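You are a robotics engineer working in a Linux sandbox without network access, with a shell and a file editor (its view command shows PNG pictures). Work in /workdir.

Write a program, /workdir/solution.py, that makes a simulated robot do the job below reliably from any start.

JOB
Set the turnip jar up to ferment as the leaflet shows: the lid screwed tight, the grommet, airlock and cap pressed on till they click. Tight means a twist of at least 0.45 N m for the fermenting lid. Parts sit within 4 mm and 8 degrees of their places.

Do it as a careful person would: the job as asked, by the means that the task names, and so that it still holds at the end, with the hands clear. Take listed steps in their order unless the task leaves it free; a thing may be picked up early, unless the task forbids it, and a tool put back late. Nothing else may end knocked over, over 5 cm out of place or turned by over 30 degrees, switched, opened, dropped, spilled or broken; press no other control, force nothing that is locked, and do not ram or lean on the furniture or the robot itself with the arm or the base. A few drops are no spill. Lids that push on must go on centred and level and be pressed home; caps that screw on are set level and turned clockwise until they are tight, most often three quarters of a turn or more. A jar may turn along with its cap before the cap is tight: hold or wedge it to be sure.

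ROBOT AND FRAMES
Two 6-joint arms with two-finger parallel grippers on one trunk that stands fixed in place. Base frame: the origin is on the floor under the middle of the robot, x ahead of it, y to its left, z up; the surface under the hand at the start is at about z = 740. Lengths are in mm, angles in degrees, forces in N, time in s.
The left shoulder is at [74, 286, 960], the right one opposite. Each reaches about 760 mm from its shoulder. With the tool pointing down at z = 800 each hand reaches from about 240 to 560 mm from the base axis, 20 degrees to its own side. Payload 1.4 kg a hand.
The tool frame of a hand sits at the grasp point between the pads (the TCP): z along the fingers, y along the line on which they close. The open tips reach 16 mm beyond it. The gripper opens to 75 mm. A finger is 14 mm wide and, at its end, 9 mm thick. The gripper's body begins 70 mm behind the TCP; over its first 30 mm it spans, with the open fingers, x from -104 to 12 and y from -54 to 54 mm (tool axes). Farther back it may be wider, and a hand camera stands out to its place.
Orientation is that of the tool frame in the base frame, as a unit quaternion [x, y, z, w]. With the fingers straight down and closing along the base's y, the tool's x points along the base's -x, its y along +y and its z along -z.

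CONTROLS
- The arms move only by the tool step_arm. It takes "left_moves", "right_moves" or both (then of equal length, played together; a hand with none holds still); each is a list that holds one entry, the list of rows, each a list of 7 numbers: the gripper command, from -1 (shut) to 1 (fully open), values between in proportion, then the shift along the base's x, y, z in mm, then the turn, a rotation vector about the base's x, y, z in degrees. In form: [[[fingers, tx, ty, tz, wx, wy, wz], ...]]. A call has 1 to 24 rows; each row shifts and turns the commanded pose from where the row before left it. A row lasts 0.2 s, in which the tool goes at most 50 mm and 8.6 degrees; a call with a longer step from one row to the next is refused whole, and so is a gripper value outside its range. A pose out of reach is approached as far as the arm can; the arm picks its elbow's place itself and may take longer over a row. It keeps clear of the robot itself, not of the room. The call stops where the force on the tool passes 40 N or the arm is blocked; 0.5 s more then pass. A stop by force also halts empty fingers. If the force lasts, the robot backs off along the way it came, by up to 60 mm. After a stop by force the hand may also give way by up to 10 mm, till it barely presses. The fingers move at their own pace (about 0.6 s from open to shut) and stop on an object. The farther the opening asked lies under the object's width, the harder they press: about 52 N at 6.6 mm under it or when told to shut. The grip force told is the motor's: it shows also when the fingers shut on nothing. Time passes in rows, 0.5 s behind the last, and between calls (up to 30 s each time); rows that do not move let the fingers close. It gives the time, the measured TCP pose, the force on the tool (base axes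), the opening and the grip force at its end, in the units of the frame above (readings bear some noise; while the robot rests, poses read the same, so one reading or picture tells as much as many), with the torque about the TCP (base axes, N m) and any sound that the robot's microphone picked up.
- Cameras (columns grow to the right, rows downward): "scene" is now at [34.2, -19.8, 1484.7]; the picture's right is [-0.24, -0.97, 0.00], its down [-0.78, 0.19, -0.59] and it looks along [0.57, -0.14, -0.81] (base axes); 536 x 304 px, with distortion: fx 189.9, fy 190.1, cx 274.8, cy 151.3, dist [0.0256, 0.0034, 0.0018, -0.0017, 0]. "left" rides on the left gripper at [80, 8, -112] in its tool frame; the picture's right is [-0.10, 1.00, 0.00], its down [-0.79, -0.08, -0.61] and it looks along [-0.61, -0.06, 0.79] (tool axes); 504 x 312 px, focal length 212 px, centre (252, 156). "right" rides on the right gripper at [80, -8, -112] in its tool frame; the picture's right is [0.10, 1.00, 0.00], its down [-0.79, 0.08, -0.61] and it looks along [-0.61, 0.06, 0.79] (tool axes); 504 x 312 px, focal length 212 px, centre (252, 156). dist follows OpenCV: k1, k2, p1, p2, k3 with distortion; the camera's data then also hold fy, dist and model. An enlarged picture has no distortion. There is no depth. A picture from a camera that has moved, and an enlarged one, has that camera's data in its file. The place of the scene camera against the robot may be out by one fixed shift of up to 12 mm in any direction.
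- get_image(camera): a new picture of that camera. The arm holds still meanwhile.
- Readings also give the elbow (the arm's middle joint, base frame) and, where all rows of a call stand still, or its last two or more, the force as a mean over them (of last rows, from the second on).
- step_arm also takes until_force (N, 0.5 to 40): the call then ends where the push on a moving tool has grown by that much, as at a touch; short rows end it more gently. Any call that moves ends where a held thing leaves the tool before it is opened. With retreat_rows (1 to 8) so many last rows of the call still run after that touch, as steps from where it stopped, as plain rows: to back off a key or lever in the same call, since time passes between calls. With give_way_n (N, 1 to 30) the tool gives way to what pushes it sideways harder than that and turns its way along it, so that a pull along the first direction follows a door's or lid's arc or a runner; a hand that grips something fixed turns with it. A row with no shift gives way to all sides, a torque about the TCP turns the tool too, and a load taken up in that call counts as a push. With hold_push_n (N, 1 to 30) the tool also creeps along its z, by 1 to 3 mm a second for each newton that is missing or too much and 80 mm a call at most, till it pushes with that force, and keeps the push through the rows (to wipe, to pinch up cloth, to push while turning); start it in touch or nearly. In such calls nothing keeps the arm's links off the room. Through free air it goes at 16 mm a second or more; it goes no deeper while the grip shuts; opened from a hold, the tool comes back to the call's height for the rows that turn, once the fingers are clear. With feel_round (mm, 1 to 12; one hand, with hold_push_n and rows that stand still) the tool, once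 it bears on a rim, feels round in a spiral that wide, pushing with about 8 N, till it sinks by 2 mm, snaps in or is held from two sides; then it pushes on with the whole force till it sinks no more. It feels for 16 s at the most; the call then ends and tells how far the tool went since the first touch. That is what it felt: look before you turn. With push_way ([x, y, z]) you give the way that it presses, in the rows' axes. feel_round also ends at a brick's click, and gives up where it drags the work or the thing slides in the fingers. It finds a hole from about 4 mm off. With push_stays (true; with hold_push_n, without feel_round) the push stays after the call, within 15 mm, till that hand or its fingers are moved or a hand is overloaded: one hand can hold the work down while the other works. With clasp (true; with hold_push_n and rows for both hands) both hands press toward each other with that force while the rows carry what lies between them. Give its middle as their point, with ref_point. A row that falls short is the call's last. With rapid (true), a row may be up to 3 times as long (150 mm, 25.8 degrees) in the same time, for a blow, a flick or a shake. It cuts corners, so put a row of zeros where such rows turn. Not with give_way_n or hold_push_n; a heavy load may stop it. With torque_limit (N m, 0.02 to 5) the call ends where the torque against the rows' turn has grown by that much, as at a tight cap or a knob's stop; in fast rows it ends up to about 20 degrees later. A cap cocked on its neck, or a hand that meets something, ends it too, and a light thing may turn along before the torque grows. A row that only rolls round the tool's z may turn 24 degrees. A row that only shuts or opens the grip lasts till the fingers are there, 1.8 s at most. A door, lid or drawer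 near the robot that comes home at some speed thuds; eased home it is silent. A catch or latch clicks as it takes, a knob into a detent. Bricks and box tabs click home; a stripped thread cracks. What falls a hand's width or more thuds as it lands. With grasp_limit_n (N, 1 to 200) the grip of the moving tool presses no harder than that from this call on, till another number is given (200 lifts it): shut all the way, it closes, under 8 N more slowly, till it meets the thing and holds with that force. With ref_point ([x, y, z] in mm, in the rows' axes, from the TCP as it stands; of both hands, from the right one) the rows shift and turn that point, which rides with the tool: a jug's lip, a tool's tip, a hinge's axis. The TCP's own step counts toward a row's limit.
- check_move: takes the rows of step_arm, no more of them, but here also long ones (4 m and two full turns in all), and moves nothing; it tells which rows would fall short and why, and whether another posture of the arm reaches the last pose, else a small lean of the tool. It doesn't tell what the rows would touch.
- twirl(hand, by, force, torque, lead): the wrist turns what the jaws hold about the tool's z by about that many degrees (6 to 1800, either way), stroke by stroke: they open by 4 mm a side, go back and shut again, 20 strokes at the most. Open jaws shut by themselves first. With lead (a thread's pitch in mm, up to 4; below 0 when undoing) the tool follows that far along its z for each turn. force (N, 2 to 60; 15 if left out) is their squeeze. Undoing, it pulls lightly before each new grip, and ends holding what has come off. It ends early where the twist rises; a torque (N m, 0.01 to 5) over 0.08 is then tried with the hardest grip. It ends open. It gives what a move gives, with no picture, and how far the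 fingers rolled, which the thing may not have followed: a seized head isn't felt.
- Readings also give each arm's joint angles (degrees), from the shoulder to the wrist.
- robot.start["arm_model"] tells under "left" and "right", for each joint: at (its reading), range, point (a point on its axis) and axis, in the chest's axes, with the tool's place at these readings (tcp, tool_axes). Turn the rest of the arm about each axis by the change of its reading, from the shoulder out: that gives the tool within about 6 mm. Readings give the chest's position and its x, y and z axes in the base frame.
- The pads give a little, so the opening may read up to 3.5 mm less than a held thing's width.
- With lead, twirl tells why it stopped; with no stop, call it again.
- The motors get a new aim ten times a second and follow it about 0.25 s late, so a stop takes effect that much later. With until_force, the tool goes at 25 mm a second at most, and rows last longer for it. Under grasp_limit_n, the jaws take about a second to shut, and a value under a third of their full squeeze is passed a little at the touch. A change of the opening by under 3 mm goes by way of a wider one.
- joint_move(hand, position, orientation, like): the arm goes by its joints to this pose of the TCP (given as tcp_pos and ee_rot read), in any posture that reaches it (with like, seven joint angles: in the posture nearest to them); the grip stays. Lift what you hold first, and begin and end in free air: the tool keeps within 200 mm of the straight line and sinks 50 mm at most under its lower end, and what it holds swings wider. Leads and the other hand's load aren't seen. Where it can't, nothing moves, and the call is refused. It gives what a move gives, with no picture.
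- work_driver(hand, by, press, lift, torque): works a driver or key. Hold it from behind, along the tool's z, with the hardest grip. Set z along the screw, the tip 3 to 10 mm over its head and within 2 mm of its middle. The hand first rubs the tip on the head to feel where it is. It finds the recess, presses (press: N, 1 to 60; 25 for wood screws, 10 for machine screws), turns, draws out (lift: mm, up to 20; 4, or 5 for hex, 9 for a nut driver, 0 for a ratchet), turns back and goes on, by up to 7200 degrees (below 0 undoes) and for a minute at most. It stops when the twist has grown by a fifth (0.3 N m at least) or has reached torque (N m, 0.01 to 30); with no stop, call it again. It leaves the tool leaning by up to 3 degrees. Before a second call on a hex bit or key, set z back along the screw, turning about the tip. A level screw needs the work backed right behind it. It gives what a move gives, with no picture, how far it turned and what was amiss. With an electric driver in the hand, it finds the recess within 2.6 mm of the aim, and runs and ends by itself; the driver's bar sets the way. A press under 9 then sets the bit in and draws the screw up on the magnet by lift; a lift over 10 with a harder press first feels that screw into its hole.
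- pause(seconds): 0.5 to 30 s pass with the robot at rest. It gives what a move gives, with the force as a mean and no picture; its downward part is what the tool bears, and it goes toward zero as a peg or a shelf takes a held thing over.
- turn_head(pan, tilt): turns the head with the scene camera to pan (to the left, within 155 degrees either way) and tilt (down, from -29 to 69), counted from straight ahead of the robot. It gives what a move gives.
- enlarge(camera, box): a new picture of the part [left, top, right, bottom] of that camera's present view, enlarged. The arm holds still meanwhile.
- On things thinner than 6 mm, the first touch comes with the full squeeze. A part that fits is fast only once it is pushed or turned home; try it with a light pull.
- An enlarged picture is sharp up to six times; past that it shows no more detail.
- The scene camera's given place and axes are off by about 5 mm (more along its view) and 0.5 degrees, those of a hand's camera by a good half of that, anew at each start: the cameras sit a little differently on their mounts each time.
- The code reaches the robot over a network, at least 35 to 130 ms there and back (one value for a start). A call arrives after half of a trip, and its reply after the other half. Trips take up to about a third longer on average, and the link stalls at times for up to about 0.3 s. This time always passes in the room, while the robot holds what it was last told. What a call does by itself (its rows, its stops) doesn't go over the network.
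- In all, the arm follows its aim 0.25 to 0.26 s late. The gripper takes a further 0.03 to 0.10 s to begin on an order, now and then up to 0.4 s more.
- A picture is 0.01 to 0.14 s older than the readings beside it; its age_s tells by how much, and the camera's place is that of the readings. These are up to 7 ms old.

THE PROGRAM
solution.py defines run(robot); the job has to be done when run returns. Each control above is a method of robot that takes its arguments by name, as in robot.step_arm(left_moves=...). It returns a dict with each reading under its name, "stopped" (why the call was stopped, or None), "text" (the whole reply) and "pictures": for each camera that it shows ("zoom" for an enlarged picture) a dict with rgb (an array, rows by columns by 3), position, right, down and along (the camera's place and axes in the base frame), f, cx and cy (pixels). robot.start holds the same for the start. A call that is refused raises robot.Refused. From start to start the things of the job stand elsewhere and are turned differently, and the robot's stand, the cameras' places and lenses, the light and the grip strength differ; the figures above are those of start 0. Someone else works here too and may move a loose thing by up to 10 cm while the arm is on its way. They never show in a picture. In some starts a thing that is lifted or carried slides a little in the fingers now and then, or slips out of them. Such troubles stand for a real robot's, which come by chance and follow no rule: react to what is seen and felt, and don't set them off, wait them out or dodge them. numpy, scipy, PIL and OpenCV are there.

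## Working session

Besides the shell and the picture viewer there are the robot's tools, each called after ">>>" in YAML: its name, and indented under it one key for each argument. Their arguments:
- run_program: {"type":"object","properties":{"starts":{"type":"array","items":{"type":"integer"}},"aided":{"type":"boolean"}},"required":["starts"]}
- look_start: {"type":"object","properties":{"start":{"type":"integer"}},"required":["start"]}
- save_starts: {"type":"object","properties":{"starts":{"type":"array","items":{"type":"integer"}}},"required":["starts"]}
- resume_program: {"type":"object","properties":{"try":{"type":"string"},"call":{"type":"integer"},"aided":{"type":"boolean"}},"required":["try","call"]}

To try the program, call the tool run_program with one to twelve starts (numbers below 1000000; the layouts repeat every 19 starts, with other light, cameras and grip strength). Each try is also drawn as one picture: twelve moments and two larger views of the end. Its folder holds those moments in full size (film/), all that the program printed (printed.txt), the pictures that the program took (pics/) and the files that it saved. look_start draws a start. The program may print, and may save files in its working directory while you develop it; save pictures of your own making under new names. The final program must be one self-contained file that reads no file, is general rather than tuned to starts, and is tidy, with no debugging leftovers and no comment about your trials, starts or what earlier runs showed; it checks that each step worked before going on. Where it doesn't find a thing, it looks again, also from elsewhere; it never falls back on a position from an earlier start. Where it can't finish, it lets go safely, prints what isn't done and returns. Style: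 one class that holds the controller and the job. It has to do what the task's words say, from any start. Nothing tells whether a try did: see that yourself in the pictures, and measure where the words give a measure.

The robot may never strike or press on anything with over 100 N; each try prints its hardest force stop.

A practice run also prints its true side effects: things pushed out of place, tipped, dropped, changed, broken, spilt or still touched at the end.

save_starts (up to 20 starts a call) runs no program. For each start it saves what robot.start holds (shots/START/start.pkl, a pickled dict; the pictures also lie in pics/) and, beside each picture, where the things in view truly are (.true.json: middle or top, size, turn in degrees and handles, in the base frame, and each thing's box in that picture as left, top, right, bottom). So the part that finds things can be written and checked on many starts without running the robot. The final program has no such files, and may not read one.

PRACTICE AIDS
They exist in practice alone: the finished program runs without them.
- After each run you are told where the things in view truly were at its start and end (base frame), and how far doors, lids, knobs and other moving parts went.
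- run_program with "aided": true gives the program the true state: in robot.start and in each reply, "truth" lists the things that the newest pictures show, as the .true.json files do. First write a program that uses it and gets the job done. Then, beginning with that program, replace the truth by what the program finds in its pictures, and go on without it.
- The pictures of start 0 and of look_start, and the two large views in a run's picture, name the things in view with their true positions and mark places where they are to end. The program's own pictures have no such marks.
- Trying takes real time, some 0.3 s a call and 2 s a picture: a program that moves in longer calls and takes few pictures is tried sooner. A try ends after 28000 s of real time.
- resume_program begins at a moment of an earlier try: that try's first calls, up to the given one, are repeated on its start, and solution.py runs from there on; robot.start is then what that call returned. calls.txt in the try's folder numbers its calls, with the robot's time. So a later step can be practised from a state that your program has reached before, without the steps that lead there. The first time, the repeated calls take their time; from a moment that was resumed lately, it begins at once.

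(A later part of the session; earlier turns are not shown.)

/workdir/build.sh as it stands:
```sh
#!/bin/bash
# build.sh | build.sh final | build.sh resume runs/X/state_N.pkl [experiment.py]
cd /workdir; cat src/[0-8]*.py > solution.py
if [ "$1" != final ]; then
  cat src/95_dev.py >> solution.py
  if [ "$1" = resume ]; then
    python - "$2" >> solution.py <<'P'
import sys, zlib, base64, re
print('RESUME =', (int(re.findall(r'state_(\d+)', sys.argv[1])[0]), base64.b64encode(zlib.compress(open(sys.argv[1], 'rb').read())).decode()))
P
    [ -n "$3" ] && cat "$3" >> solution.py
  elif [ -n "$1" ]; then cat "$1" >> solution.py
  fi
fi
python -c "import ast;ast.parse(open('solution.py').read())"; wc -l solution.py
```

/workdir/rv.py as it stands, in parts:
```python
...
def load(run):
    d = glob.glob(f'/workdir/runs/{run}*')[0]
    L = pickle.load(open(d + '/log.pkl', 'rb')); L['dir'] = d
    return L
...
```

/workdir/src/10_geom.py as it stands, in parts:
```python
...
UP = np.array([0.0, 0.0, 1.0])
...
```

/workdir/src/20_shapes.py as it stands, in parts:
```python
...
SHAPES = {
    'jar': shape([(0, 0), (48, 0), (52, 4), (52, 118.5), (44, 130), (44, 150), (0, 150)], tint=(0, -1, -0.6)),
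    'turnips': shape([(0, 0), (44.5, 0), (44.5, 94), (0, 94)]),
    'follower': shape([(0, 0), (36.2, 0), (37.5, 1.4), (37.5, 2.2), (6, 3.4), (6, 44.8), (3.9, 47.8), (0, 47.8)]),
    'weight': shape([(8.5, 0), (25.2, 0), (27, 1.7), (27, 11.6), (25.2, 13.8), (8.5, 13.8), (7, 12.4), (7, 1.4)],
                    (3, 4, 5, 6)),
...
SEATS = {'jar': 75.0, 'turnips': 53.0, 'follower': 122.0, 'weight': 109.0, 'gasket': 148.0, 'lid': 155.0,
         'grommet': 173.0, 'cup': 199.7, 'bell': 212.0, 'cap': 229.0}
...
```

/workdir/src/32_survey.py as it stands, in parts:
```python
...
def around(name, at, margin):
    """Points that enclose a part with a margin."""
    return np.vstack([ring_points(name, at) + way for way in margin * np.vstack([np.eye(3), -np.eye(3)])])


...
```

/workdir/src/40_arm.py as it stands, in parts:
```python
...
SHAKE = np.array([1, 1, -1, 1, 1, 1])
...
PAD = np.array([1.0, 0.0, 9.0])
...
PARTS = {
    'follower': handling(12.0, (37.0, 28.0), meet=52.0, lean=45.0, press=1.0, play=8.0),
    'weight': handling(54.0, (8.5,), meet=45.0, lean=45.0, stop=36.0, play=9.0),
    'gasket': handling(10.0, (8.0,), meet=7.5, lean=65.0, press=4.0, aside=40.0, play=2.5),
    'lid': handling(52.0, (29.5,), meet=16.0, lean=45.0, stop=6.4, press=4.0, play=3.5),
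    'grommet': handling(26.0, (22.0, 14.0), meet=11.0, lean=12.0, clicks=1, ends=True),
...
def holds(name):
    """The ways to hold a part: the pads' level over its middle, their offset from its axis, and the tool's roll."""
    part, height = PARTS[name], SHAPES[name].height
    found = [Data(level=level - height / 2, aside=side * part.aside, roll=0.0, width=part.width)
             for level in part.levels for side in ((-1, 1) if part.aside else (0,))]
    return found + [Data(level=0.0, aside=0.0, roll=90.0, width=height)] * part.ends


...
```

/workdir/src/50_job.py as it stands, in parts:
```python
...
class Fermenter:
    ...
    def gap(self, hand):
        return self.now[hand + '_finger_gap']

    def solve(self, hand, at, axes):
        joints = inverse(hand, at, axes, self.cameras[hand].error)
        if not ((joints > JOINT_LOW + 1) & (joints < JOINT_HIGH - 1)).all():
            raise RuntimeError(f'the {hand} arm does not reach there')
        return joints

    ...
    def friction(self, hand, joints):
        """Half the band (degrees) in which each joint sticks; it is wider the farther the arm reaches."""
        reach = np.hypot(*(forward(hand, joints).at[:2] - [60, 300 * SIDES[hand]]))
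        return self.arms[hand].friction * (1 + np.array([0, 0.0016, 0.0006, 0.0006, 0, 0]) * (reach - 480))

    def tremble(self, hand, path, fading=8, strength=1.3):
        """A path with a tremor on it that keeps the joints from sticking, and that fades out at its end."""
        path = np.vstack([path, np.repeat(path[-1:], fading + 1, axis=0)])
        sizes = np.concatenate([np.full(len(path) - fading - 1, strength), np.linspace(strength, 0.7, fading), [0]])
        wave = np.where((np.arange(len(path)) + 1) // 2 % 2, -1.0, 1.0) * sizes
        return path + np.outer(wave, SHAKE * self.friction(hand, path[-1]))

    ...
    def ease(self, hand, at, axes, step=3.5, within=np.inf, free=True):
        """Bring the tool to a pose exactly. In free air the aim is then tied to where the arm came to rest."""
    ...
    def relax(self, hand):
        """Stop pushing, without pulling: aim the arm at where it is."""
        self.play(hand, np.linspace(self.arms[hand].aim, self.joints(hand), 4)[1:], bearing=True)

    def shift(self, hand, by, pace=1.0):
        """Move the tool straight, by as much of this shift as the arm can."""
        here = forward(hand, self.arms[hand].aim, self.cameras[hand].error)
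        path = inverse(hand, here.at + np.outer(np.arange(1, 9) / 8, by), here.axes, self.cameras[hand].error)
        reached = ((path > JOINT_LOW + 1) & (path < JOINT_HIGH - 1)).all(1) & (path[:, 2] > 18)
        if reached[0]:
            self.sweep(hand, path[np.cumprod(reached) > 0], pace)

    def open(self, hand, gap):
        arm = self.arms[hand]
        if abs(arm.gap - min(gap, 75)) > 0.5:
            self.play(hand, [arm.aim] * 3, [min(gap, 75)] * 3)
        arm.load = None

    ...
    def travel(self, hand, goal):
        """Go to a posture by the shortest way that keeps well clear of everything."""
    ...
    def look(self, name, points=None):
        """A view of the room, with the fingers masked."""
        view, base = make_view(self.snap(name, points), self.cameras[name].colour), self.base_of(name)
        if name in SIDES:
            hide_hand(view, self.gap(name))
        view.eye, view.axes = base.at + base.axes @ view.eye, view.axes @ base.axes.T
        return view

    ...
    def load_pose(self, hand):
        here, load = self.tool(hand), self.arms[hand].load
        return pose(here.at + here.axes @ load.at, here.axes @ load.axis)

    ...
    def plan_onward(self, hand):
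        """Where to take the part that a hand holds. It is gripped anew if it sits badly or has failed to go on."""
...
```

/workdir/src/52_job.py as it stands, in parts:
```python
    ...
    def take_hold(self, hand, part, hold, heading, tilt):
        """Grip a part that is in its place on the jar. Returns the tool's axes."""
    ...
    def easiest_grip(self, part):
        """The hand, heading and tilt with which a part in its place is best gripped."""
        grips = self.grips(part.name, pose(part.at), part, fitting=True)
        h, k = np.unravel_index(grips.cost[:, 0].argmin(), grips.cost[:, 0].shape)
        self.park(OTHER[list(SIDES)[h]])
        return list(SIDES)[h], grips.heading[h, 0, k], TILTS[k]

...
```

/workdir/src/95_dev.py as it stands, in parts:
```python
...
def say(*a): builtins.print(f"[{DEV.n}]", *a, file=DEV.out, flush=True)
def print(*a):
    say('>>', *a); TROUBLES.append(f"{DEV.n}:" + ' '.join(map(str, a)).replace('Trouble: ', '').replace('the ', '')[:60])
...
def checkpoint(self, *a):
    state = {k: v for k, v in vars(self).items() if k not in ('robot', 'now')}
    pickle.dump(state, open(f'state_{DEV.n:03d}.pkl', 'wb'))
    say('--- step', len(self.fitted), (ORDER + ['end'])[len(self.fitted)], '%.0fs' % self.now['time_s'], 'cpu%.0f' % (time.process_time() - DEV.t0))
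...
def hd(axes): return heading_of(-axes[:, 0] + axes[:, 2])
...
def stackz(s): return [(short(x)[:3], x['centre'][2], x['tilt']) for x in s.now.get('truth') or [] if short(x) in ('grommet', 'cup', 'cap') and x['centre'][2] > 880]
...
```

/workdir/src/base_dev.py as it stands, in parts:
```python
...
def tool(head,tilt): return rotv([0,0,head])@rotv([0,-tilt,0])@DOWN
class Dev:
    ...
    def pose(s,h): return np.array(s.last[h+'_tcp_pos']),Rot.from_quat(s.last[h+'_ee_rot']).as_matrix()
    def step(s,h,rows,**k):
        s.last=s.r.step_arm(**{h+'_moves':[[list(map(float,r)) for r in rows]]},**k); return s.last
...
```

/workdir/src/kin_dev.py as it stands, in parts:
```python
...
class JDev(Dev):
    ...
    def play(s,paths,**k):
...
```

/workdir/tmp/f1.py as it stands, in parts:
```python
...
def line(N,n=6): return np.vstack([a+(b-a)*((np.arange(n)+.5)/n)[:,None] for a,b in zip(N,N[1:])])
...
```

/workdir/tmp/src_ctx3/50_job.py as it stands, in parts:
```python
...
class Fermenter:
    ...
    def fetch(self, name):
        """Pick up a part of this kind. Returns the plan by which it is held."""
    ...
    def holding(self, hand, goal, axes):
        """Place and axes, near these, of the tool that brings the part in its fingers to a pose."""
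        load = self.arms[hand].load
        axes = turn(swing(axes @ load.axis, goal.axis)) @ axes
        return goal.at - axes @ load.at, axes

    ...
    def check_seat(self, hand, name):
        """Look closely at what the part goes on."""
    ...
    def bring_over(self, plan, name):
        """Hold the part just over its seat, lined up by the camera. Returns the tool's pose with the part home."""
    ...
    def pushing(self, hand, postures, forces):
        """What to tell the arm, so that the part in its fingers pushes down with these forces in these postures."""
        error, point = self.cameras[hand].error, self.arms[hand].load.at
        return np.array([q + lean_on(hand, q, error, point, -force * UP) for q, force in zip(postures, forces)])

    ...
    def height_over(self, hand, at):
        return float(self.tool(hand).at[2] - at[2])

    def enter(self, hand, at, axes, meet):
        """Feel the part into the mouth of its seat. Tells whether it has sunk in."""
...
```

```bash
cd /workdir; python - <<'P'
import pickle
d=pickle.load(open('runs/024_start6/log.pkl','rb'))
for i,(c,k,r) in enumerate(d['log']):
    if r.get('heard') and i<470:
        print(i+1, c, repr(r['heard'])); 
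        last=r
print(last['text'][:1500])
P
```

```text
334 step_arm 'snap'
366 step_arm 'snap, pop'
434 step_arm 'snap'
435 step_arm 'pop, snap'
436 step_arm 'pop'
438 step_arm 'snap'
454 step_arm 'pop'
457 step_arm 'snap'
time_s: 872.6
left_tcp_pos: [295.0, 371.7, 1106.7]
left_ee_rot: [-0.098, 0.946, 0.031, 0.308]
left_force: [0.0, -0.3, 0.0]
left_moment: [-0.01, -0.01, 0.02]
left_finger_gap: 44.2
left_grip_force: 0.1
left_joint angles: [-18.9, -22.3, 0.0, 97.0, 69.4, 85.8, -5.7]
left_elbow: [-15.4, 273.9, 1205.7]
right_tcp_pos: [415.9, 5.5, 983.1]
right_ee_rot: [-0.359, 0.9, 0.079, 0.235]
right_force: [-1.6, -0.6, 1.6]
right_moment: [0.03, 0.02, 0.02]
right_finger_gap: 40.8
right_grip_force: 56.2
right_joint angles: [41.0, 27.2, 0.0, 72.0, 52.1, 90.4, -2.6]
right_elbow: [167.5, -207.6, 1192.8]
right joints allow a turn about the tool's z of: [120.0, -120.0]
chest position: [-0.1, 0.1, 959.9]
chest axes: [[1.0, 0.0, 0.0001], [0.0, 1.0, 0.0], [-0.0001, 0.0, 1.0]]
head pan, tilt: [0.0, 60.1]
heard: snap
```

```bash
cd /workdir; cat > tmp/xlib.py <<'P'

def rep(b, tag, hand=None, at=None):
    say(tag, stackz(b), *( (b.tool(hand).at - at, b.now[hand + '_force'], b.now[hand + '_moment'], b.gap(hand)) if hand else ()))
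def push(b, hand, at, axes, force, rows=4, wiggle=0.5):
    posture = b.solve(hand, at, axes)
    path = b.pushing(hand, [posture] * rows, [force] * rows)
    if rows == 4: path = path + np.outer([wiggle, -wiggle, -wiggle, 0], SHAKE * b.friction(hand, posture))
    b.play(hand, path, bearing=True)
    rep(b, 'F%.0f' % force, hand, at)
def to_mouth(b, name):
    hand = b.fetch(name)
    axes = b.plan_onward(hand).axes_there
    at, axes = b.bring_over(hand, axes, PARTS[name].meet)
    return hand, at, axes
P
cat > tmp/x1.py <<'P'
def experiment(b):
    hand, at, axes = to_mouth(b, 'cup')
    checkpoint(b)
    b.enter(hand, at, axes, 19)
    rep(b, 'entered', hand, at)
    b.play(hand, b.tremble(hand, b.line(hand, at + 5 * UP, axes, 1.5), 3, 1.1))
    rep(b, 'at5', hand, at)
    s = b.snaps
    for f in (0, 1, 2, 3, 4, 5, 6, 7, 8, 9, 10, 12):
        push(b, hand, at, axes, f, 2)
        if b.snaps > s: break
    for f in (2, 0, -2, -4, -6, -8, -10, -13, -16):
        push(b, hand, at, axes, f, 2)
        if b.height_over(hand, at) > 6: break
    b.look(hand, around('cup', b.load_pose(hand), 30.0))
P
cat tmp/xlib.py tmp/x1.py > tmp/x.py; ./build.sh resume runs/024_start6/state_338.pkl tmp/x.py
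```

```text
2265 solution.py
```

>>> resume_program:
  try: "024_start6"
  call: 338
  aided: true

```text
start 6: the program ran to its end; ended at 721 s after 41 calls; force stops 0; side effects: pj lock is still touched; picture: runs/025_start6/film.png
truly, at the start (base frame, mm): turnip jar middle [407.0, 32.0, 815.0], turned -81.0 degrees; pickle follower middle [366.0, 247.0, 772.0], turned -155.0 degrees; stoneware weight middle [507.0, 360.0, 755.0], turned -103.0 degrees; stoneware weight middle [309.0, 343.0, 747.0], turned 90.0 degrees; jar gasket middle [548.0, 224.0, 761.0], turned -88.0 degrees; airlock bell middle [319.0, -250.0, 757.0], turned 129.0 degrees; fermenting lid middle [567.0, -146.0, 766.0], turned -5.0 degrees; lid grommet middle [381.0, -104.0, 758.0], turned -91.0 degrees; airlock cup middle [607.0, -283.0, 782.0], turned -83.0 degrees; airlock cap middle [448.0, -335.0, 752.0], turned -151.0 degrees; white fermenting board middle [491.0, 277.0, 748.0], turned -88.0 degrees; grey fermenting board middle [482.0, -197.0, 754.0], turned -87.0 degrees
truly, at the end (base frame, mm): turnip jar middle [410.0, 31.0, 815.0], turned -80.0 degrees; pickle follower middle [412.0, 8.0, 862.0], turned 176.0 degrees; stoneware weight middle [413.0, 8.0, 863.0], turned -153.0 degrees; stoneware weight middle [412.0, 8.0, 849.0], turned 21.0 degrees; jar gasket middle [413.0, 11.0, 888.0], turned -115.0 degrees; airlock bell middle [319.0, -250.0, 757.0], turned 129.0 degrees; fermenting lid middle [413.0, 10.0, 895.0], turned -156.0 degrees; lid grommet middle [413.0, 11.0, 919.0], turned -70.0 degrees; airlock cup middle [413.0, 11.0, 946.0], turned -43.0 degrees; airlock cap middle [448.0, -335.0, 752.0], turned -151.0 degrees;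 grey fermenting board middle [482.0, -197.0, 754.0], turned -87.0 degrees; white fermenting board middle [491.0, 277.0, 748.0], turned -88.0 degrees; fermenting leaflet middle [770.0, -30.0, 873.0], turned -82.0 degrees
```

```bash
cd /workdir; cut -c1-220 runs/025_start6/dev.txt | tail -24
```

```text
[356] sight lid sc0.87/0.70 [412.4   7.9 896.8] T0.9 err[-0.6 -2.1  1.8] T0 y-156
[359] load sc0.88/0.64 n1 gap 34.8 [ 7.8 -0.  15.7] phi30 [416.    8.9 975.6] T0.3 err[ 1.  -3.1  0.6] T1 y-43
[360] refit lid sc0.85/0.63 [413.1   7.2 896.3] T0.8 err[ 0.1 -2.8  1.3] T0 y-156 
[360] --- step 6 cup 697s cpu3
[362] enter True [ 0.1  0.3 13. ] 19
[362] entered [('gro', 915.0, 2), ('cup', 953.0, 1)] [ 0.1  0.3 13. ] [0.2, -0.2, -0.8] [0.0, -0.03, -0.06] 34.8
[363] at5 [('gro', 915.0, 1), ('cup', 950.0, 1)] [ 0.6 -0.1  9.5] [0.1, 0.5, 0.6] [0.0, -0.02, -0.02] 34.8
[364] F0 [('gro', 915.0, 1), ('cup', 950.0, 1)] [ 0.6 -0.1  9.3] [1.7, 1.2, 1.9] [-0.03, 0.06, -0.01] 34.8
[365] F1 [('gro', 915.0, 1), ('cup', 947.0, 1)] [ 0.4 -0.   6.6] [2.7, 2.1, 2.4] [-0.06, 0.01, -0.02] 34.8
[366] F2 [('gro', 915.0, 1), ('cup', 947.0, 1)] [0.2 0.1 6.1] [1.2, 0.8, 2.3] [-0.04, 0.02, -0.03] 34.8
[367] F3 [('gro', 915.0, 1), ('cup', 947.0, 1)] [-0.1  0.3  6. ] [1.1, 2.1, 2.0] [-0.02, 0.01, -0.02] 34.8
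[368] F4 [('gro', 915.0, 1), ('cup', 946.0, 1)] [-0.1  0.2  5. ] [1.4, -0.1, 2.2] [-0.01, 0.01, -0.02] 34.8
[369] F5 [('gro', 915.0, 1), ('cup', 945.0, 1)] [ 0.3 -0.3  3.4] [0.2, 0.4, 2.7] [0.06, -0.01, -0.04] 34.8
[370] F6 [('gro', 915.0, 0), ('cup', 942.0, 1)] [-0.  -0.5  0.9] [2.6, 1.9, 5.1] [-0.01, -0.03, -0.03] 34.8
[371] F7 [('gro', 915.0, 0), ('cup', 942.0, 1)] [-0.2 -0.3  0.4] [-0.6, -1.4, 3.4] [0.05, -0.04, -0.02] 34.8
[372] HEARD snap [1.2, 0.5, 4.2]
[372] F8 [('gro', 914.0, 1), ('cup', 941.0, 1)] [-0.4 -0.2 -0.9] [1.2, 0.5, 4.2] [0.03, -0.02, 0.01] 34.8
[373] F2 [('gro', 915.0, 1), ('cup', 941.0, 1)] [0.6 0.2 0.4] [-3.2, -2.3, 0.4] [0.06, -0.06, -0.02] 34.8
[374] F0 [('gro', 915.0, 1), ('cup', 941.0, 1)] [0.6 0.6 1. ] [-0.6, -0.2, -1.3] [0.0, 0.01, 0.03] 34.8
[375] F-2 [('gro', 915.0, 1), ('cup', 941.0, 1)] [0.5 1.2 1.5] [0.0, 0.6, -0.9] [0.03, 0.02, 0.0] 34.8
[376] F-4 [('gro', 915.0, 1), ('cup', 942.0, 1)] [1.3 0.8 2. ] [-0.6, -1.1, -2.9] [-0.01, -0.02, 0.0] 34.8
[377] F-6 [('gro', 918.0, 1), ('cup', 945.0, 1)] [1.7 0.9 5.2] [-2.4, -2.4, -4.8] [0.03, 0.02, -0.02] 34.8
[378] F-8 [('gro', 919.0, 1), ('cup', 946.0, 1)] [1.7 0.9 6.6] [-0.2, -1.1, -4.9] [-0.02, 0.05, -0.02] 34.8
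[379] END cpu3
```

```bash
cd /workdir; cat > tmp/xlib.py <<'P'

def zs(b): return ' '.join('%s%.0f' % (n[0] + n[2], z) + ('/%d' % t if t > 1 else '') for n, z, t in stackz(b))
def rep(b, tag, hand=None, at=None):
    say(tag, zs(b), *( (b.tool(hand).at - at, b.now[hand + '_force'], b.now[hand + '_moment']) if hand else ()))
def push(b, hand, at, axes, force, rows=2, wiggle=0.5):
    posture = b.solve(hand, at, axes)
    before, n = zs(b), b.snaps * 2 - b.clicks
    path = b.pushing(hand, [posture] * rows, [force] * rows)
    if rows == 4: path = path + np.outer([wiggle, -wiggle, -wiggle, 0], SHAKE * b.friction(hand, posture))
    b.play(hand, path, bearing=True)
    if zs(b) != before or n != b.snaps * 2 - b.clicks: rep(b, 'F%.0f' % force, hand, at)
def to_mouth(b, name):
    hand = b.fetch(name)
    axes = b.plan_onward(hand).axes_there
    at, axes = b.bring_over(hand, axes, PARTS[name].meet)
    return hand, at, axes
P
cat > tmp/x1.py <<'P'
def experiment(b):
    hand, at, axes = to_mouth(b, 'cup')
    b.enter(hand, at, axes, 19)
    b.play(hand, b.tremble(hand, b.line(hand, at + 5 * UP, axes, 1.5), 3, 1.1))
    for top in (13, 24, 16):
        say('== up to', top)
        for f in range(2, top + 1): push(b, hand, at, axes, f)
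        say('== down')
        for f in range(top - 2, -1, -2): push(b, hand, at, axes, f)
        say('== pull')
        for f in range(-2, -27, -2):
            push(b, hand, at, axes, f)
            if b.height_over(hand, at) > 4 + 0.4 * -f: break
        b.relax(hand)
        rep(b, 'relaxed', hand, at)
        if b.height_over(hand, at) > 14:
            b.shift(hand, 20 * UP, .3)
            at, axes = b.bring_over(hand, axes, 19)
            b.enter(hand, at, axes, 19)
        b.play(hand, b.tremble(hand, b.line(hand, at + 5 * UP, axes, 1.5), 3, 1.1))
P
cat tmp/xlib.py tmp/x1.py > tmp/x.py; ./build.sh resume runs/024_start6/state_338.pkl tmp/x.py
```

```text
2272 solution.py
```

>>> resume_program:
  try: "024_start6"
  call: 338
  aided: true

```text
start 6: the program ran to its end; ended at 867 s after 154 calls; force stops 0; side effects: pj lock is still touched; picture: runs/026_start6/film.png
truly, at the start (base frame, mm): turnip jar middle [407.0, 32.0, 815.0], turned -81.0 degrees; pickle follower middle [366.0, 247.0, 772.0], turned -155.0 degrees; stoneware weight middle [507.0, 360.0, 755.0], turned -103.0 degrees; stoneware weight middle [309.0, 343.0, 747.0], turned 90.0 degrees; jar gasket middle [548.0, 224.0, 761.0], turned -88.0 degrees; airlock bell middle [319.0, -250.0, 757.0], turned 129.0 degrees; fermenting lid middle [567.0, -146.0, 766.0], turned -5.0 degrees; lid grommet middle [381.0, -104.0, 758.0], turned -91.0 degrees; airlock cup middle [607.0, -283.0, 782.0], turned -83.0 degrees; airlock cap middle [448.0, -335.0, 752.0], turned -151.0 degrees; white fermenting board middle [491.0, 277.0, 748.0], turned -88.0 degrees; grey fermenting board middle [482.0, -197.0, 754.0], turned -87.0 degrees
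truly, at the end (base frame, mm): turnip jar middle [410.0, 31.0, 815.0], turned -80.0 degrees; pickle follower middle [412.0, 8.0, 862.0], turned 176.0 degrees; stoneware weight middle [412.0, 8.0, 849.0], turned 21.0 degrees; airlock bell middle [319.0, -250.0, 757.0], turned 129.0 degrees; fermenting lid middle [413.0, 10.0, 895.0], turned -156.0 degrees; lid grommet middle [413.0, 10.0, 921.0], turned -70.0 degrees; airlock cup middle [412.0, 10.0, 948.0], turned -43.0 degrees; airlock cap middle [448.0, -335.0, 752.0], turned -151.0 degrees; grey fermenting board middle [482.0, -197.0, 754.0], turned -87.0 degrees; white fermenting board middle [491.0, 277.0, 748.0], turned -88.0 degrees; fermenting leaflet middle [770.0, -30.0, 873.0], turned -82.0 degrees
```

```bash
cd /workdir; awk -F'[][]' '$2>=361' runs/026_start6/dev.txt | sed 's/HEARD \([a-z, ]*\) .*/\1/' | cut -c1-120
```

```text
[363] enter True [0.5 0.6 8.1] 19
[364] == up to 13
[365] F2 go915 cp945/2 [0.7 0.3 4.4] [1.4, 0.5, 2.2] [-0.01, 0.04, -0.03]
[366] F3 go915 cp943/2 [0.3 0.7 2.8] [2.7, 1.4, 2.7] [-0.02, 0.01, 0.0]
[367] F4 go915 cp942 [ 0.3 -0.   1.2] [2.1, 1.5, 4.1] [-0.03, -0.01, 0.01]
[368] snap
[368] F5 go915 cp941 [ 0.8 -0.2  0.3] [0.1, 0.6, 2.7] [0.02, -0.01, -0.02]
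[369] F6 go914 cp941 [ 0.4  0.1 -0.1] [2.6, 1.6, 5.6] [0.01, 0.04, -0.03]
[370] F7 go914 cp940 [ 0.6 -0.3 -1.2] [2.1, 1.4, 6.7] [0.03, -0.03, 0.02]
[376] == down
[382] == pull
[384] F-4 go915 cp941 [2.3 0.  1.6] [-2.1, -2.3, -1.7] [-0.03, 0.0, -0.04]
[385] F-6 go915 cp942 [2.5 0.5 2.2] [0.1, -0.3, -3.4] [-0.04, 0.04, 0.01]
[387] F-10 go949/6 cp976/6 [16.4 12.8 35.6] [-0.4, 0.1, -0.9] [-0.05, 0.07, 0.01]
[388] relaxed go951/7 cp977/7 [17.4 13.4 36.3] [3.0, 3.1, 1.6] [-0.03, 0.04, -0.05]
[391] sight lid sc0.87/0.78 [411.6   6.5 896.5] T0.8 err[-1.4 -3.5  1.5] T0 y-156
[394] load sc0.76/0.64 n1 gap 35.1 [ 4.9  0.2 14.2] phi33 [410.6   5.8 968.7] T2.3 err[ 1.6 -4.2  0.7] T2 y-43
[395] refit lid sc0.75/0.74 [413.    6.6 896.4] T0.7 err[-0.  -3.4  1.4] T0 y-156 
[397] enter True [-0.1 -0.6  9.3] 19
[398] == up to 24
[399] F2 go916 cp942 [ 0.5 -0.6  2. ] [2.1, 2.7, 3.1] [-0.02, 0.02, 0.01]
[402] F5 go915 cp941 [ 0.4 -1.2  0.6] [3.1, 1.8, 2.6] [-0.01, 0.03, -0.03]
[403] F6 go914 cp941 [ 0.2 -1.1 -0.2] [1.7, 2.2, 6.1] [-0.03, 0.04, 0.01]
[406] F9 go914 cp940 [ 0.2 -1.5 -1.6] [-1.3, -0.3, 6.9] [0.05, 0.04, -0.02]
[421] == down
[422] F22 go913 cp940 [-2.6 -4.3 -6.1] [-1.4, -0.7, 20.5] [0.09, 0.03, -0.03]
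[426] F14 go914 cp940 [-0.8 -2.9 -3.1] [0.0, 0.0, 13.6] [-0.02, 0.03, -0.01]
[433] == pull
[436] F-6 go916 cp942 [1.2 0.5 3.2] [-1.9, -1.8, -3.3] [-0.06, 0.05, -0.04]
[437] F-8 go917 cp944 [1.4 0.9 5. ] [-1.3, -2.6, -5.2] [-0.04, 0.07, 0.0]
[438] F-10 go956/9 cp982/9 [19.1 16.1 41.8] [0.2, -1.2, -2.3] [-0.03, 0.08, 0.0]
[439] relaxed go956/10 cp982/10 [20.1 15.5 41.8] [-0.6, 0.7, -0.9] [0.01, 0.01, -0.04]
[442] sight lid sc0.88/0.65 [411.7   6.7 896.4] T0.8 err[-1.3 -3.3  1.4] T0 y-156
[445] load sc0.79/0.63 n1 gap 35.1 [ 4.7  0.2 14.1] phi33 [413.5   7.1 969.7] T0.2 err[ 0.5 -2.9  1.7] T1 y-43
[446] refit lid sc0.80/0.69 [412.    7.8 896.6] T0.8 err[-1.  -2.2  1.6] T0 y-156 
[450] enter True [-0.1 -0.5  9.6] 19
[451] == up to 16
[452] F2 go916 [ 0.4 -0.4  1.8] [2.7, 2.4, 2.8] [-0.04, 0.0, 0.0]
[455] F5 go915 [ 0.3 -1.2  1.2] [2.1, 0.4, 2.2] [-0.01, -0.05, 0.01]
[457] F7 go914 [-0.2 -1.  -0.1] [1.1, 1.4, 4.8] [-0.01, -0.02, 0.03]
[466] == down
[474] == pull
[477] F-6 go915 [1.  0.1 2.4] [-0.3, -0.9, -3.3] [-0.03, 0.04, -0.01]
[478] F-8 go916 [1.3 1.  3.7] [-1.6, -0.9, -5.0] [-0.05, 0.07, -0.02]
[479] F-10 go949/9 [16.4 14.2 35.8] [0.8, 0.8, -1.8] [-0.01, 0.09, -0.01]
[480] relaxed go953/9 [18.7 15.  38.4] [0.9, 0.7, 0.2] [0.06, -0.03, -0.03]
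[483] sight lid sc0.88/0.70 [411.7   6.7 896.9] T0.9 err[-1.3 -3.3  1.9] T0 y-156
[486] load sc0.79/0.64 n1 gap 35.1 [ 4.6  0.1 14.3] phi33 [410.7   4.9 968.3] T0.6 err[ 1.7 -3.1  1.3] T1 y-43
[487] refit lid sc0.77/0.71 [413.3   6.7 896.4] T0.8 err[ 0.3 -3.3  1.4] T0 y-156 
[491] enter True [-2.2 -0.7 11.2] 19
[492] END cpu5
```

```bash
cd /workdir; cat >> tmp/xlib.py <<'P'
def tips_on(b, hand, name, seat, axes, gap, above):
    top = seat.at + SHAPES[name].height / 2 * UP
    at = top + 7 * UP - axes @ PAD
    b.ease(hand, at + (above + 8) * UP, axes, 2.5)
    b.open(hand, gap)
    b.ease(hand, at + (above + 2) * UP, axes, 2.0, within=1.5)
    b.play(hand, b.tremble(hand, b.line(hand, at, axes, 1.5), 3, 1.1))
    b.arms[hand].load = Data(name=name, at=PAD - 7 * UP @ axes, axis=UP @ axes)
    rep(b, 'tips on ' + name, hand, at)
    return at
def ramp_up(b, hand, at, axes, top, stop=True):
    s = b.snaps
    for f in range(1, top + 1):
        push(b, hand, at, axes, f)
        if stop and b.snaps > s: break
    say('== down from', f)
    for f in range(f - 3, -1, -3): push(b, hand, at, axes, f)
    b.relax(hand); b.arms[hand].load = None
    b.shift(hand, 25 * UP, 0.3)
    rep(b, 'off')
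def set_on(b, name):
    hand, at, axes = to_mouth(b, name)
    b.enter(hand, at, axes, PARTS[name].meet)
    high = b.height_over(hand, at)
    rep(b, 'entered', hand, at)
    b.relax(hand)
    b.open(hand, PARTS[name].width + 14)
    rep(b, 'let go')
    return hand, axes, high
P
cat > tmp/x1.py <<'P'
def experiment(b):
    SEATS['cap'] = 232.0; PARTS['cap'].meet = 9.0; SEATS['grommet'] = 173.5
    g = b.fitted[5]
    hand, heading, tilt = b.easiest_grip(g)
    axes = tool(heading, tilt)
    b.open(hand, 46)
    b.travel(hand, b.solve(hand, g.at + 40 * UP - axes @ PAD, axes))
    b.check_seat(hand, b.fitted[4])
    at = tips_on(b, hand, 'grommet', g, axes, 8, 2)
    s = b.clicks
    ramp_up(b, hand, at, axes, 24, False)
    if b.clicks <= s:
        at = tips_on(b, hand, 'grommet', g, axes, 8, 2)
        ramp_up(b, hand, at, axes, 24)
    b.shift(hand, 30 * UP, 0.3)
    checkpoint(b)
    hand, axes, high = set_on(b, 'cup')
    seat = b.seat('cup')
    at = tips_on(b, hand, 'cup', seat, axes, 27, high)
    ramp_up(b, hand, at, axes, 16)
    b.shift(hand, 30 * UP, 0.3)
    b.fitted.append(Data(name='cup', at=seat.at, axis=UP))
    checkpoint(b)
    b.step(False)
    hand, axes, high = set_on(b, 'cap')
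    seat = b.seat('cap')
    at = tips_on(b, hand, 'cap', seat, axes, 16, high)
    ramp_up(b, hand, at, axes, 20)
    at = tips_on(b, hand, 'cap', seat, axes, 16, 0)
    ramp_up(b, hand, at, axes, 22, False)
    b.fitted.append(Data(name='cap', at=seat.at, axis=UP))
    cap = b.fitted[8]
    axes = b.take_hold(hand, cap, holds('cap')[0], hd(axes), 25)
    at, axes = b.holding(hand, pose(cap.at), axes)
    say('== pull')
    for f in range(-2, -25, -2):
        push(b, hand, at, axes, f)
        if b.height_over(hand, at) > 4 + 0.4 * -f: break
P
cat tmp/xlib.py tmp/x1.py > tmp/x.py; ./build.sh resume runs/024_start6/state_338.pkl tmp/x.py
```

```text
2319 solution.py
```

>>> resume_program:
  try: "024_start6"
  call: 338
  aided: true

```text
start 6: the program ran to its end; ended at 1007 s after 217 calls; force stops 0; side effects: pj cap is still touched; picture: runs/027_start6/film.png
truly, at the start (base frame, mm): turnip jar middle [407.0, 32.0, 815.0], turned -81.0 degrees; pickle follower middle [366.0, 247.0, 772.0], turned -155.0 degrees; stoneware weight middle [507.0, 360.0, 755.0], turned -103.0 degrees; stoneware weight middle [309.0, 343.0, 747.0], turned 90.0 degrees; jar gasket middle [548.0, 224.0, 761.0], turned -88.0 degrees; airlock bell middle [319.0, -250.0, 757.0], turned 129.0 degrees; fermenting lid middle [567.0, -146.0, 766.0], turned -5.0 degrees; lid grommet middle [381.0, -104.0, 758.0], turned -91.0 degrees; airlock cup middle [607.0, -283.0, 782.0], turned -83.0 degrees; airlock cap middle [448.0, -335.0, 752.0], turned -151.0 degrees; white fermenting board middle [491.0, 277.0, 748.0], turned -88.0 degrees; grey fermenting board middle [482.0, -197.0, 754.0], turned -87.0 degrees
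truly, at the end (base frame, mm): turnip jar middle [410.0, 31.0, 815.0], turned -80.0 degrees; pickle follower middle [413.0, 8.0, 862.0], turned 176.0 degrees; stoneware weight middle [412.0, 9.0, 849.0], turned 21.0 degrees; airlock bell middle [412.0, 11.0, 952.0], turned 141.0 degrees; fermenting lid middle [413.0, 10.0, 895.0], turned -156.0 degrees; lid grommet middle [413.0, 10.0, 914.0], turned -71.0 degrees; airlock cup middle [413.0, 10.0, 941.0], turned -42.0 degrees; airlock cap middle [417.0, 15.0, 986.0], turned -32.0 degrees; grey fermenting board middle [482.0, -197.0, 754.0], turned -87.0 degrees; white fermenting board middle [491.0, 277.0, 748.0], turned -88.0 degrees; fermenting leaflet middle [770.0, -30.0, 873.0], turned -82.0 degrees
```

```bash
cd /workdir; grep -vE "\] (inspect|load|sight|refit|pick|onward|grasp|hollow|vantage)" runs/027_start6/dev.txt | sed 's/HEARD \([a-z, ]*\) .*/\1/' | cut -c1-120
```

```text
[340] RESYNC right [-0.   0.5 -1.   0.4 -0.1  0. ]
[350] tips on grommet go915 [0.4 0.7 3.3] [1.7, 2.9, 1.6] [-0.06, 0.06, 0.01]
[355] snap
[355] F5 go914 [ 0.4 -0.5  0.9] [0.9, 1.0, 4.4] [0.03, 0.05, -0.03]
[374] == down from 24
[384] off go914
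[385] --- step 6 cup 716s cpu1
[406] enter True [ 0.5 -0.1 10.1] 19.0
[406] entered go914 cp950 [ 0.5 -0.1 10.1] [0.4, 0.3, 0.1] [-0.01, -0.03, 0.02]
[408] let go go914 cp941
[415] tips on cup go914 cp941 [0.7 0.9 3.2] [1.5, 1.2, 0.6] [-0.06, 0.07, -0.02]
[419] snap
[419] F4 go914 cp940 [0.6 0.2 1. ] [3.0, 1.7, 3.1] [0.02, 0.04, -0.02]
[419] == down from 4
[422] off go914 cp940
[423] --- step 7 bell 792s cpu4
[423] --- step 7 bell 792s cpu4
[454] confirm bell sc0.83/1.00 off [-0.9  0.6 -1.3] [414.4   7.8 951. ] T0.7 err[ 2.4 -2.2 -0. ] T0 y139 high sc0.31/1.0
[478] enter True [-0.1  0.   2.6] 9.0
[478] entered go914 cp940 cp974 [-0.1  0.   2.6] [2.3, 2.6, 2.1] [0.01, 0.04, -0.01]
[480] let go go914 cp940 cp973
[483] snap
[484] tips on cap go914 cp940 cp973 [ 0.5 -0.8  3.9] [3.0, 2.1, 4.9] [-0.03, 0.03, -0.02]
[495] pop
[495] F11 go914 cp940 cp973 [-0.  -1.8  1.8] [0.6, 0.1, 12.0] [-0.04, -0.11, 0.0]
[496] pop
[496] F12 go913 cp940 cp973 [ 0.4 -2.6  1.2] [2.4, 0.9, 16.4] [-0.09, -0.07, -0.01]
[504] == down from 20
[509] snap
[509] F5 go914 cp940 cp973 [-0.6 -1.6  2.5] [0.5, 0.9, 7.8] [-0.09, -0.06, 0.02]
[510] F2 go914 cp940 cp974 [-0.1 -1.6  3.1] [-1.4, -1.4, 2.5] [-0.1, -0.02, -0.01]
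[512] off go914 cp940 cp973
[515] tips on cap go914 cp940/2 cp974/2 [ 1.3 -0.   3.8] [5.1, 3.4, 7.3] [-0.09, 0.0, -0.02]
[519] F4 go914 cp940 cp974/2 [0.5 0.3 3.1] [0.9, 0.9, 6.3] [0.02, -0.07, 0.01]
[520] F5 go914 cp940 cp974 [0.4 0.1 2.8] [-0.5, -1.7, 6.7] [0.0, -0.09, -0.01]
[521] F6 go914 cp940 cp973 [-0.2  0.2  2.4] [-1.9, -1.9, 6.3] [0.01, -0.12, 0.02]
[528] pop
[528] F13 go913 cp940 cp973 [ 0.4 -2.3  1. ] [-2.3, -0.9, 12.2] [0.01, -0.14, -0.02]
[532] snap
[532] F17 go913 cp940 cp973 [-1.3 -3.  -0.1] [-0.5, -0.2, 19.7] [-0.07, -0.14, -0.02]
[533] pop
[533] F18 go913 cp940 cp973 [-1.2 -3.6 -0.8] [-1.0, 0.3, 20.4] [-0.08, -0.16, -0.02]
[537] == down from 22
[542] F7 go914 cp940 cp973 [-0.5 -1.1  2.1] [1.8, 0.9, 9.1] [-0.04, -0.06, 0.03]
[543] snap
[543] F4 go914 cp940 cp974 [-0.2 -0.6  2.7] [4.2, 3.0, 11.1] [-0.13, -0.03, 0.0]
[544] F1 go914 cp940/2 cp974/2 [ 1.2 -1.1  3.1] [1.1, 1.6, 5.3] [-0.12, -0.03, 0.0]
[546] off go914 cp940 cp973
[552] == pull
[555] pop
[555] F-6 go914 cp941 cp986/3 [ 4.7  3.7 13.4] [0.4, 0.5, -3.2] [-0.04, 0.06, -0.05]
[555] END cpu15
```

```bash
cd /workdir
for s in 6 7 11 13; do echo == $s; grep -E "\] (hold|handle|stroke|RAISE|STOPPED)" runs/024_start$s/dev.txt | awk -F'[][]' '$2<420' | sed 's/np.float64//g' | cut -c1-210 | tail -9; done
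```

```text
== 6
[221] stroke right first110 span110 tilt30 turned109 [0.13, 0.13, 0.19, 0.1, 0.13] [('jar', 815.0, -81.0), ('lid', 900.0, -84.0)]
[236] stroke right first110 span110 tilt30 turned109 [0.15, 0.16, 0.08, 0.12, 0.14] [('jar', 815.0, -81.0), ('lid', 899.0, 166.0)]
[251] stroke right first110 span110 tilt30 turned109 [0.16, 0.15, 0.13, 0.1, 0.07] [('jar', 815.0, -81.0), ('lid', 897.0, 56.0)]
[266] stroke right first110 span110 tilt30 turned108 [0.18, 0.13, 0.12, 0.16, 0.1] [('jar', 815.0, -81.0), ('lid', 896.0, -53.0)]
[281] stroke right first110 span110 tilt30 turned108 [0.16, 0.12, 0.1, 0.11, 0.41] [('jar', 815.0, -84.0), ('lid', 895.0, -162.0)]
[290] hold {'cost': 0.5, 'hand': 'left', 'by': 0.0, 'aslant': 10.0, 'tilt': 40.0}
[294] handle gap 12.0 [('jar', 815.0, -79.0), ('lid', 895.0, -158.0)]
[305] stroke right first110 span100 tilt25 turned3 [0.99] [('jar', 815.0, -80.0), ('lid', 895.0, -160.0)]
== 7
[371] STOPPED stopped in row 6 (left hand): the arm was blocked; the commanded pose is now the measured one
[372] STOPPED stopped in row 9 (left hand): the arm was blocked; the commanded pose is now the measured one
[377] stroke left first30 span110 tilt40 turned107 [0.18, 0.03, 0.09, 0.14, 0.15] [('jar', 815.0, -17.0), ('lid', 896.0, -138.0)]
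[386] STOPPED stopped in row 6 (left hand): the arm was blocked; the commanded pose is now the measured one
[387] STOPPED stopped in row 9 (left hand): the arm was blocked; the commanded pose is now the measured one
[392] stroke left first30 span110 tilt40 turned108 [0.16, 0.04, 0.07, 0.16, 0.17] [('jar', 815.0, -17.0), ('lid', 895.0, 115.0)]
[403] stroke left first30 span110 tilt40 turned21 [0.54] [('jar', 815.0, -25.0), ('lid', 895.0, 94.0)]
[412] hold {'cost': 0.0, 'hand': 'left', 'by': 0.0, 'aslant': 0.0, 'tilt': 40.0}
[416] handle gap 12.1 [('jar', 815.0, -26.0), ('lid', 895.0, 93.0)]
== 11
[349] stroke left first50 span110 tilt30 turned108 [0.12, 0.17, 0.19, 0.11, 0.15] [('jar', 815.0, 170.0), ('lid', 895.0, 33.0)]
[360] stroke left first50 span110 tilt30 turned21 [0.46] [('jar', 815.0, 155.0), ('lid', 895.0, 13.0)]
[369] hold {'cost': 4.2, 'hand': 'right', 'by': 100.0, 'aslant': -10.0, 'tilt': 40.0}
[381] stroke left first50 span110 tilt30 turned104 [0.19, 0.17, 0.28] [('jar', 815.0, 51.0), ('lid', 895.0, -91.0)]
[390] hold {'cost': 0.1, 'hand': 'right', 'by': 0.0, 'aslant': 0.0, 'tilt': 40.0}
[394] handle gap 12.6 [('jar', 815.0, 57.0), ('lid', 895.0, -86.0)]
[399] RAISE grasp RuntimeError('the fingers do not get down to the lid') sc0.81/0.97
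[415] hold {'cost': 0.0, 'hand': 'right', 'by': 0.0, 'aslant': 0.0, 'tilt': 40.0}
[419] handle gap 12.2 [('jar', 815.0, 57.0), ('lid', 895.0, -86.0)]
== 13
[311] STOPPED stopped in row 9 (left hand): the arm was blocked; the commanded pose is now the measured one
[316] stroke left first30 span110 tilt40 turned107 [0.2, 0.04, 0.05, 0.19, 0.19] [('jar', 815.0, -89.0), ('lid', 896.0, -137.0)]
[325] STOPPED stopped in row 6 (left hand): the arm was blocked; the commanded pose is now the measured one
[326] STOPPED stopped in row 9 (left hand): the arm was blocked; the commanded pose is now the measured one
[331] stroke left first30 span110 tilt40 turned107 [0.15, 0.04, 0.04, 0.18, 0.16] [('jar', 815.0, -89.0), ('lid', 895.0, 116.0)]
[342] stroke left first30 span110 tilt40 turned21 [0.56] [('jar', 815.0, -97.0), ('lid', 895.0, 95.0)]
[351] hold {'cost': 0.8, 'hand': 'left', 'by': 0.0, 'aslant': 10.0, 'tilt': 40.0}
[355] handle gap 12.4 [('jar', 815.0, -95.0), ('lid', 895.0, 96.0)]
[366] stroke right first90 span100 tilt30 turned3 [1.04] [('jar', 815.0, -96.0), ('lid', 895.0, 95.0)]
```

```bash
cd /workdir; grep -n "def find_handle" -A22 src/3*.py | cut -c1-170; cat rv.py | head -30
```

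```text
src/32_survey.py:181:def find_handle(view, jar):
src/32_survey.py-182-    """Heading of the jar's handle, which is greener than what lies beside it."""
src/32_survey.py-183-    tint = np.float32(view.tone @ np.float32(SHAPES['jar'].tint))
src/32_survey.py-184-    headings = np.arange(0, 360, 1.0)
src/32_survey.py-185-    at = lambda turned, grow: sample(tint, project(view, np.array(
src/32_survey.py-186-        [jar.at + np.outer(HANDLE[:, 0] + grow, level(h + turned)) + np.outer(HANDLE[:, 1], UP) for h in headings])))
src/32_survey.py-187-    ridge = np.maximum(*(at(0, 0) - np.maximum(at(*a), at(*b)) for a, b in (((9, 0), (-9, 0)), ((0, 13), (0, -13)))))
src/32_survey.py-188-    score = np.clip(ridge, -0.05, 0.12).mean(1)
src/32_survey.py-189-    score = sum(np.roll(score, k) for k in range(-3, 4)) / 7
src/32_survey.py-190-    return float(headings[score.argmax()]), float(score.max())
src/32_survey.py-191-
src/32_survey.py-192-
src/32_survey.py-193-def find_part(name, view, allowed, ground, others):
src/32_survey.py-194-    """The places where a picture of the table shows a part, the likeliest first."""
src/32_survey.py-195-    height = SHAPES[name].height / 2
src/32_survey.py-196-    spots = patches(name, view, allowed)[:4]
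src/32_survey.py-197-    if name == 'lid':
src/32_survey.py-198-        spots = [on_plane(view, view.size * share, TABLE + height + 4) for share in itertools.product(
src/32_survey.py-199-            (0.2, 0.4, 0.6, 0.8), (0.35, 0.7))]
src/32_survey.py-200-        spots = sorted((search(name, pose(spot), view, 150.0)[0] for spot in spots), key=lambda place: -place.score)
src/32_survey.py-201-        spots = [spot.at for spot in spots[:4]]
src/32_survey.py-202-    found = []
src/32_survey.py-203-    for spot in spots:
"""Offline access to the views of a run: L=load('011'); v=view(L,n); show(L,[n,..],'tmp/a.png')"""
import glob, pickle, zlib, json, sys
import numpy as np, cv2
for f in sorted(glob.glob('/workdir/src/[1-4]*.py')): exec(open(f).read())
np.set_printoptions(precision=1, suppress=True, linewidth=200)
def load(run):
    d = glob.glob(f'/workdir/runs/{run}*')[0]
    L = pickle.load(open(d + '/log.pkl', 'rb')); L['dir'] = d
    return L
def j_age(L, f): return dict(L['files'])[f].get('age_s', 0)
def picture(L, n):
    c, k, r = L['log'][n - 1 - L['first']]
    name = 'zoom' if c == 'enlarge' else k['camera']
    p = dict(r['pictures'][name])
    if 'files' not in L: L['files'] = [(f[:-5], json.load(open(f))) for f in sorted(glob.glob(L['dir'] + '/pics/*.json'))]
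    same = [f for f, j in L['files'] if f.endswith(name) and abs(j['cx'] - p['cx']) < 0.11 and abs(j['cy'] - p['cy']) < 0.11 and abs(j['f'] - p['f']) < 0.11 and norm(np.array(j['position']) - p['position']) < 0.2]
    f = min(same, key=lambda f: abs(j_age(L, f) - p.get('age_s', 0)) * 1000 + abs(int(f.split('/')[-1][:3]) - n) * 0.01)
    p['rgb'] = cv2.imread(f + '.png')[..., ::-1].copy()
    return p
def entry(L, n): return [v for v in L['views'] if v['n'] == n][0]
def view(L, n):
    e = entry(L, n); p = picture(L, n)
    v = make_view(p, e['colour']); v.eye, v.axes, v.raw = e['eye'], e['axes'], p['rgb']
    v.hidden = np.frombuffer(zlib.decompress(e['hidden']), np.uint8).reshape(v.hidden.shape).astype(np.float32)
    v.fits = e['fits']
    return v
def draw(v, items, others=(), gain=1.3):
    im = np.clip(v.raw[..., ::-1] * gain, 0, 255).astype(np.uint8).copy()
    for (names, at), col in zip(items, [(0, 255, 0), (0, 255, 255), (255, 0, 255), (255, 255, 0)] * 3):
        names = [names] if isinstance(names, str) else names
```

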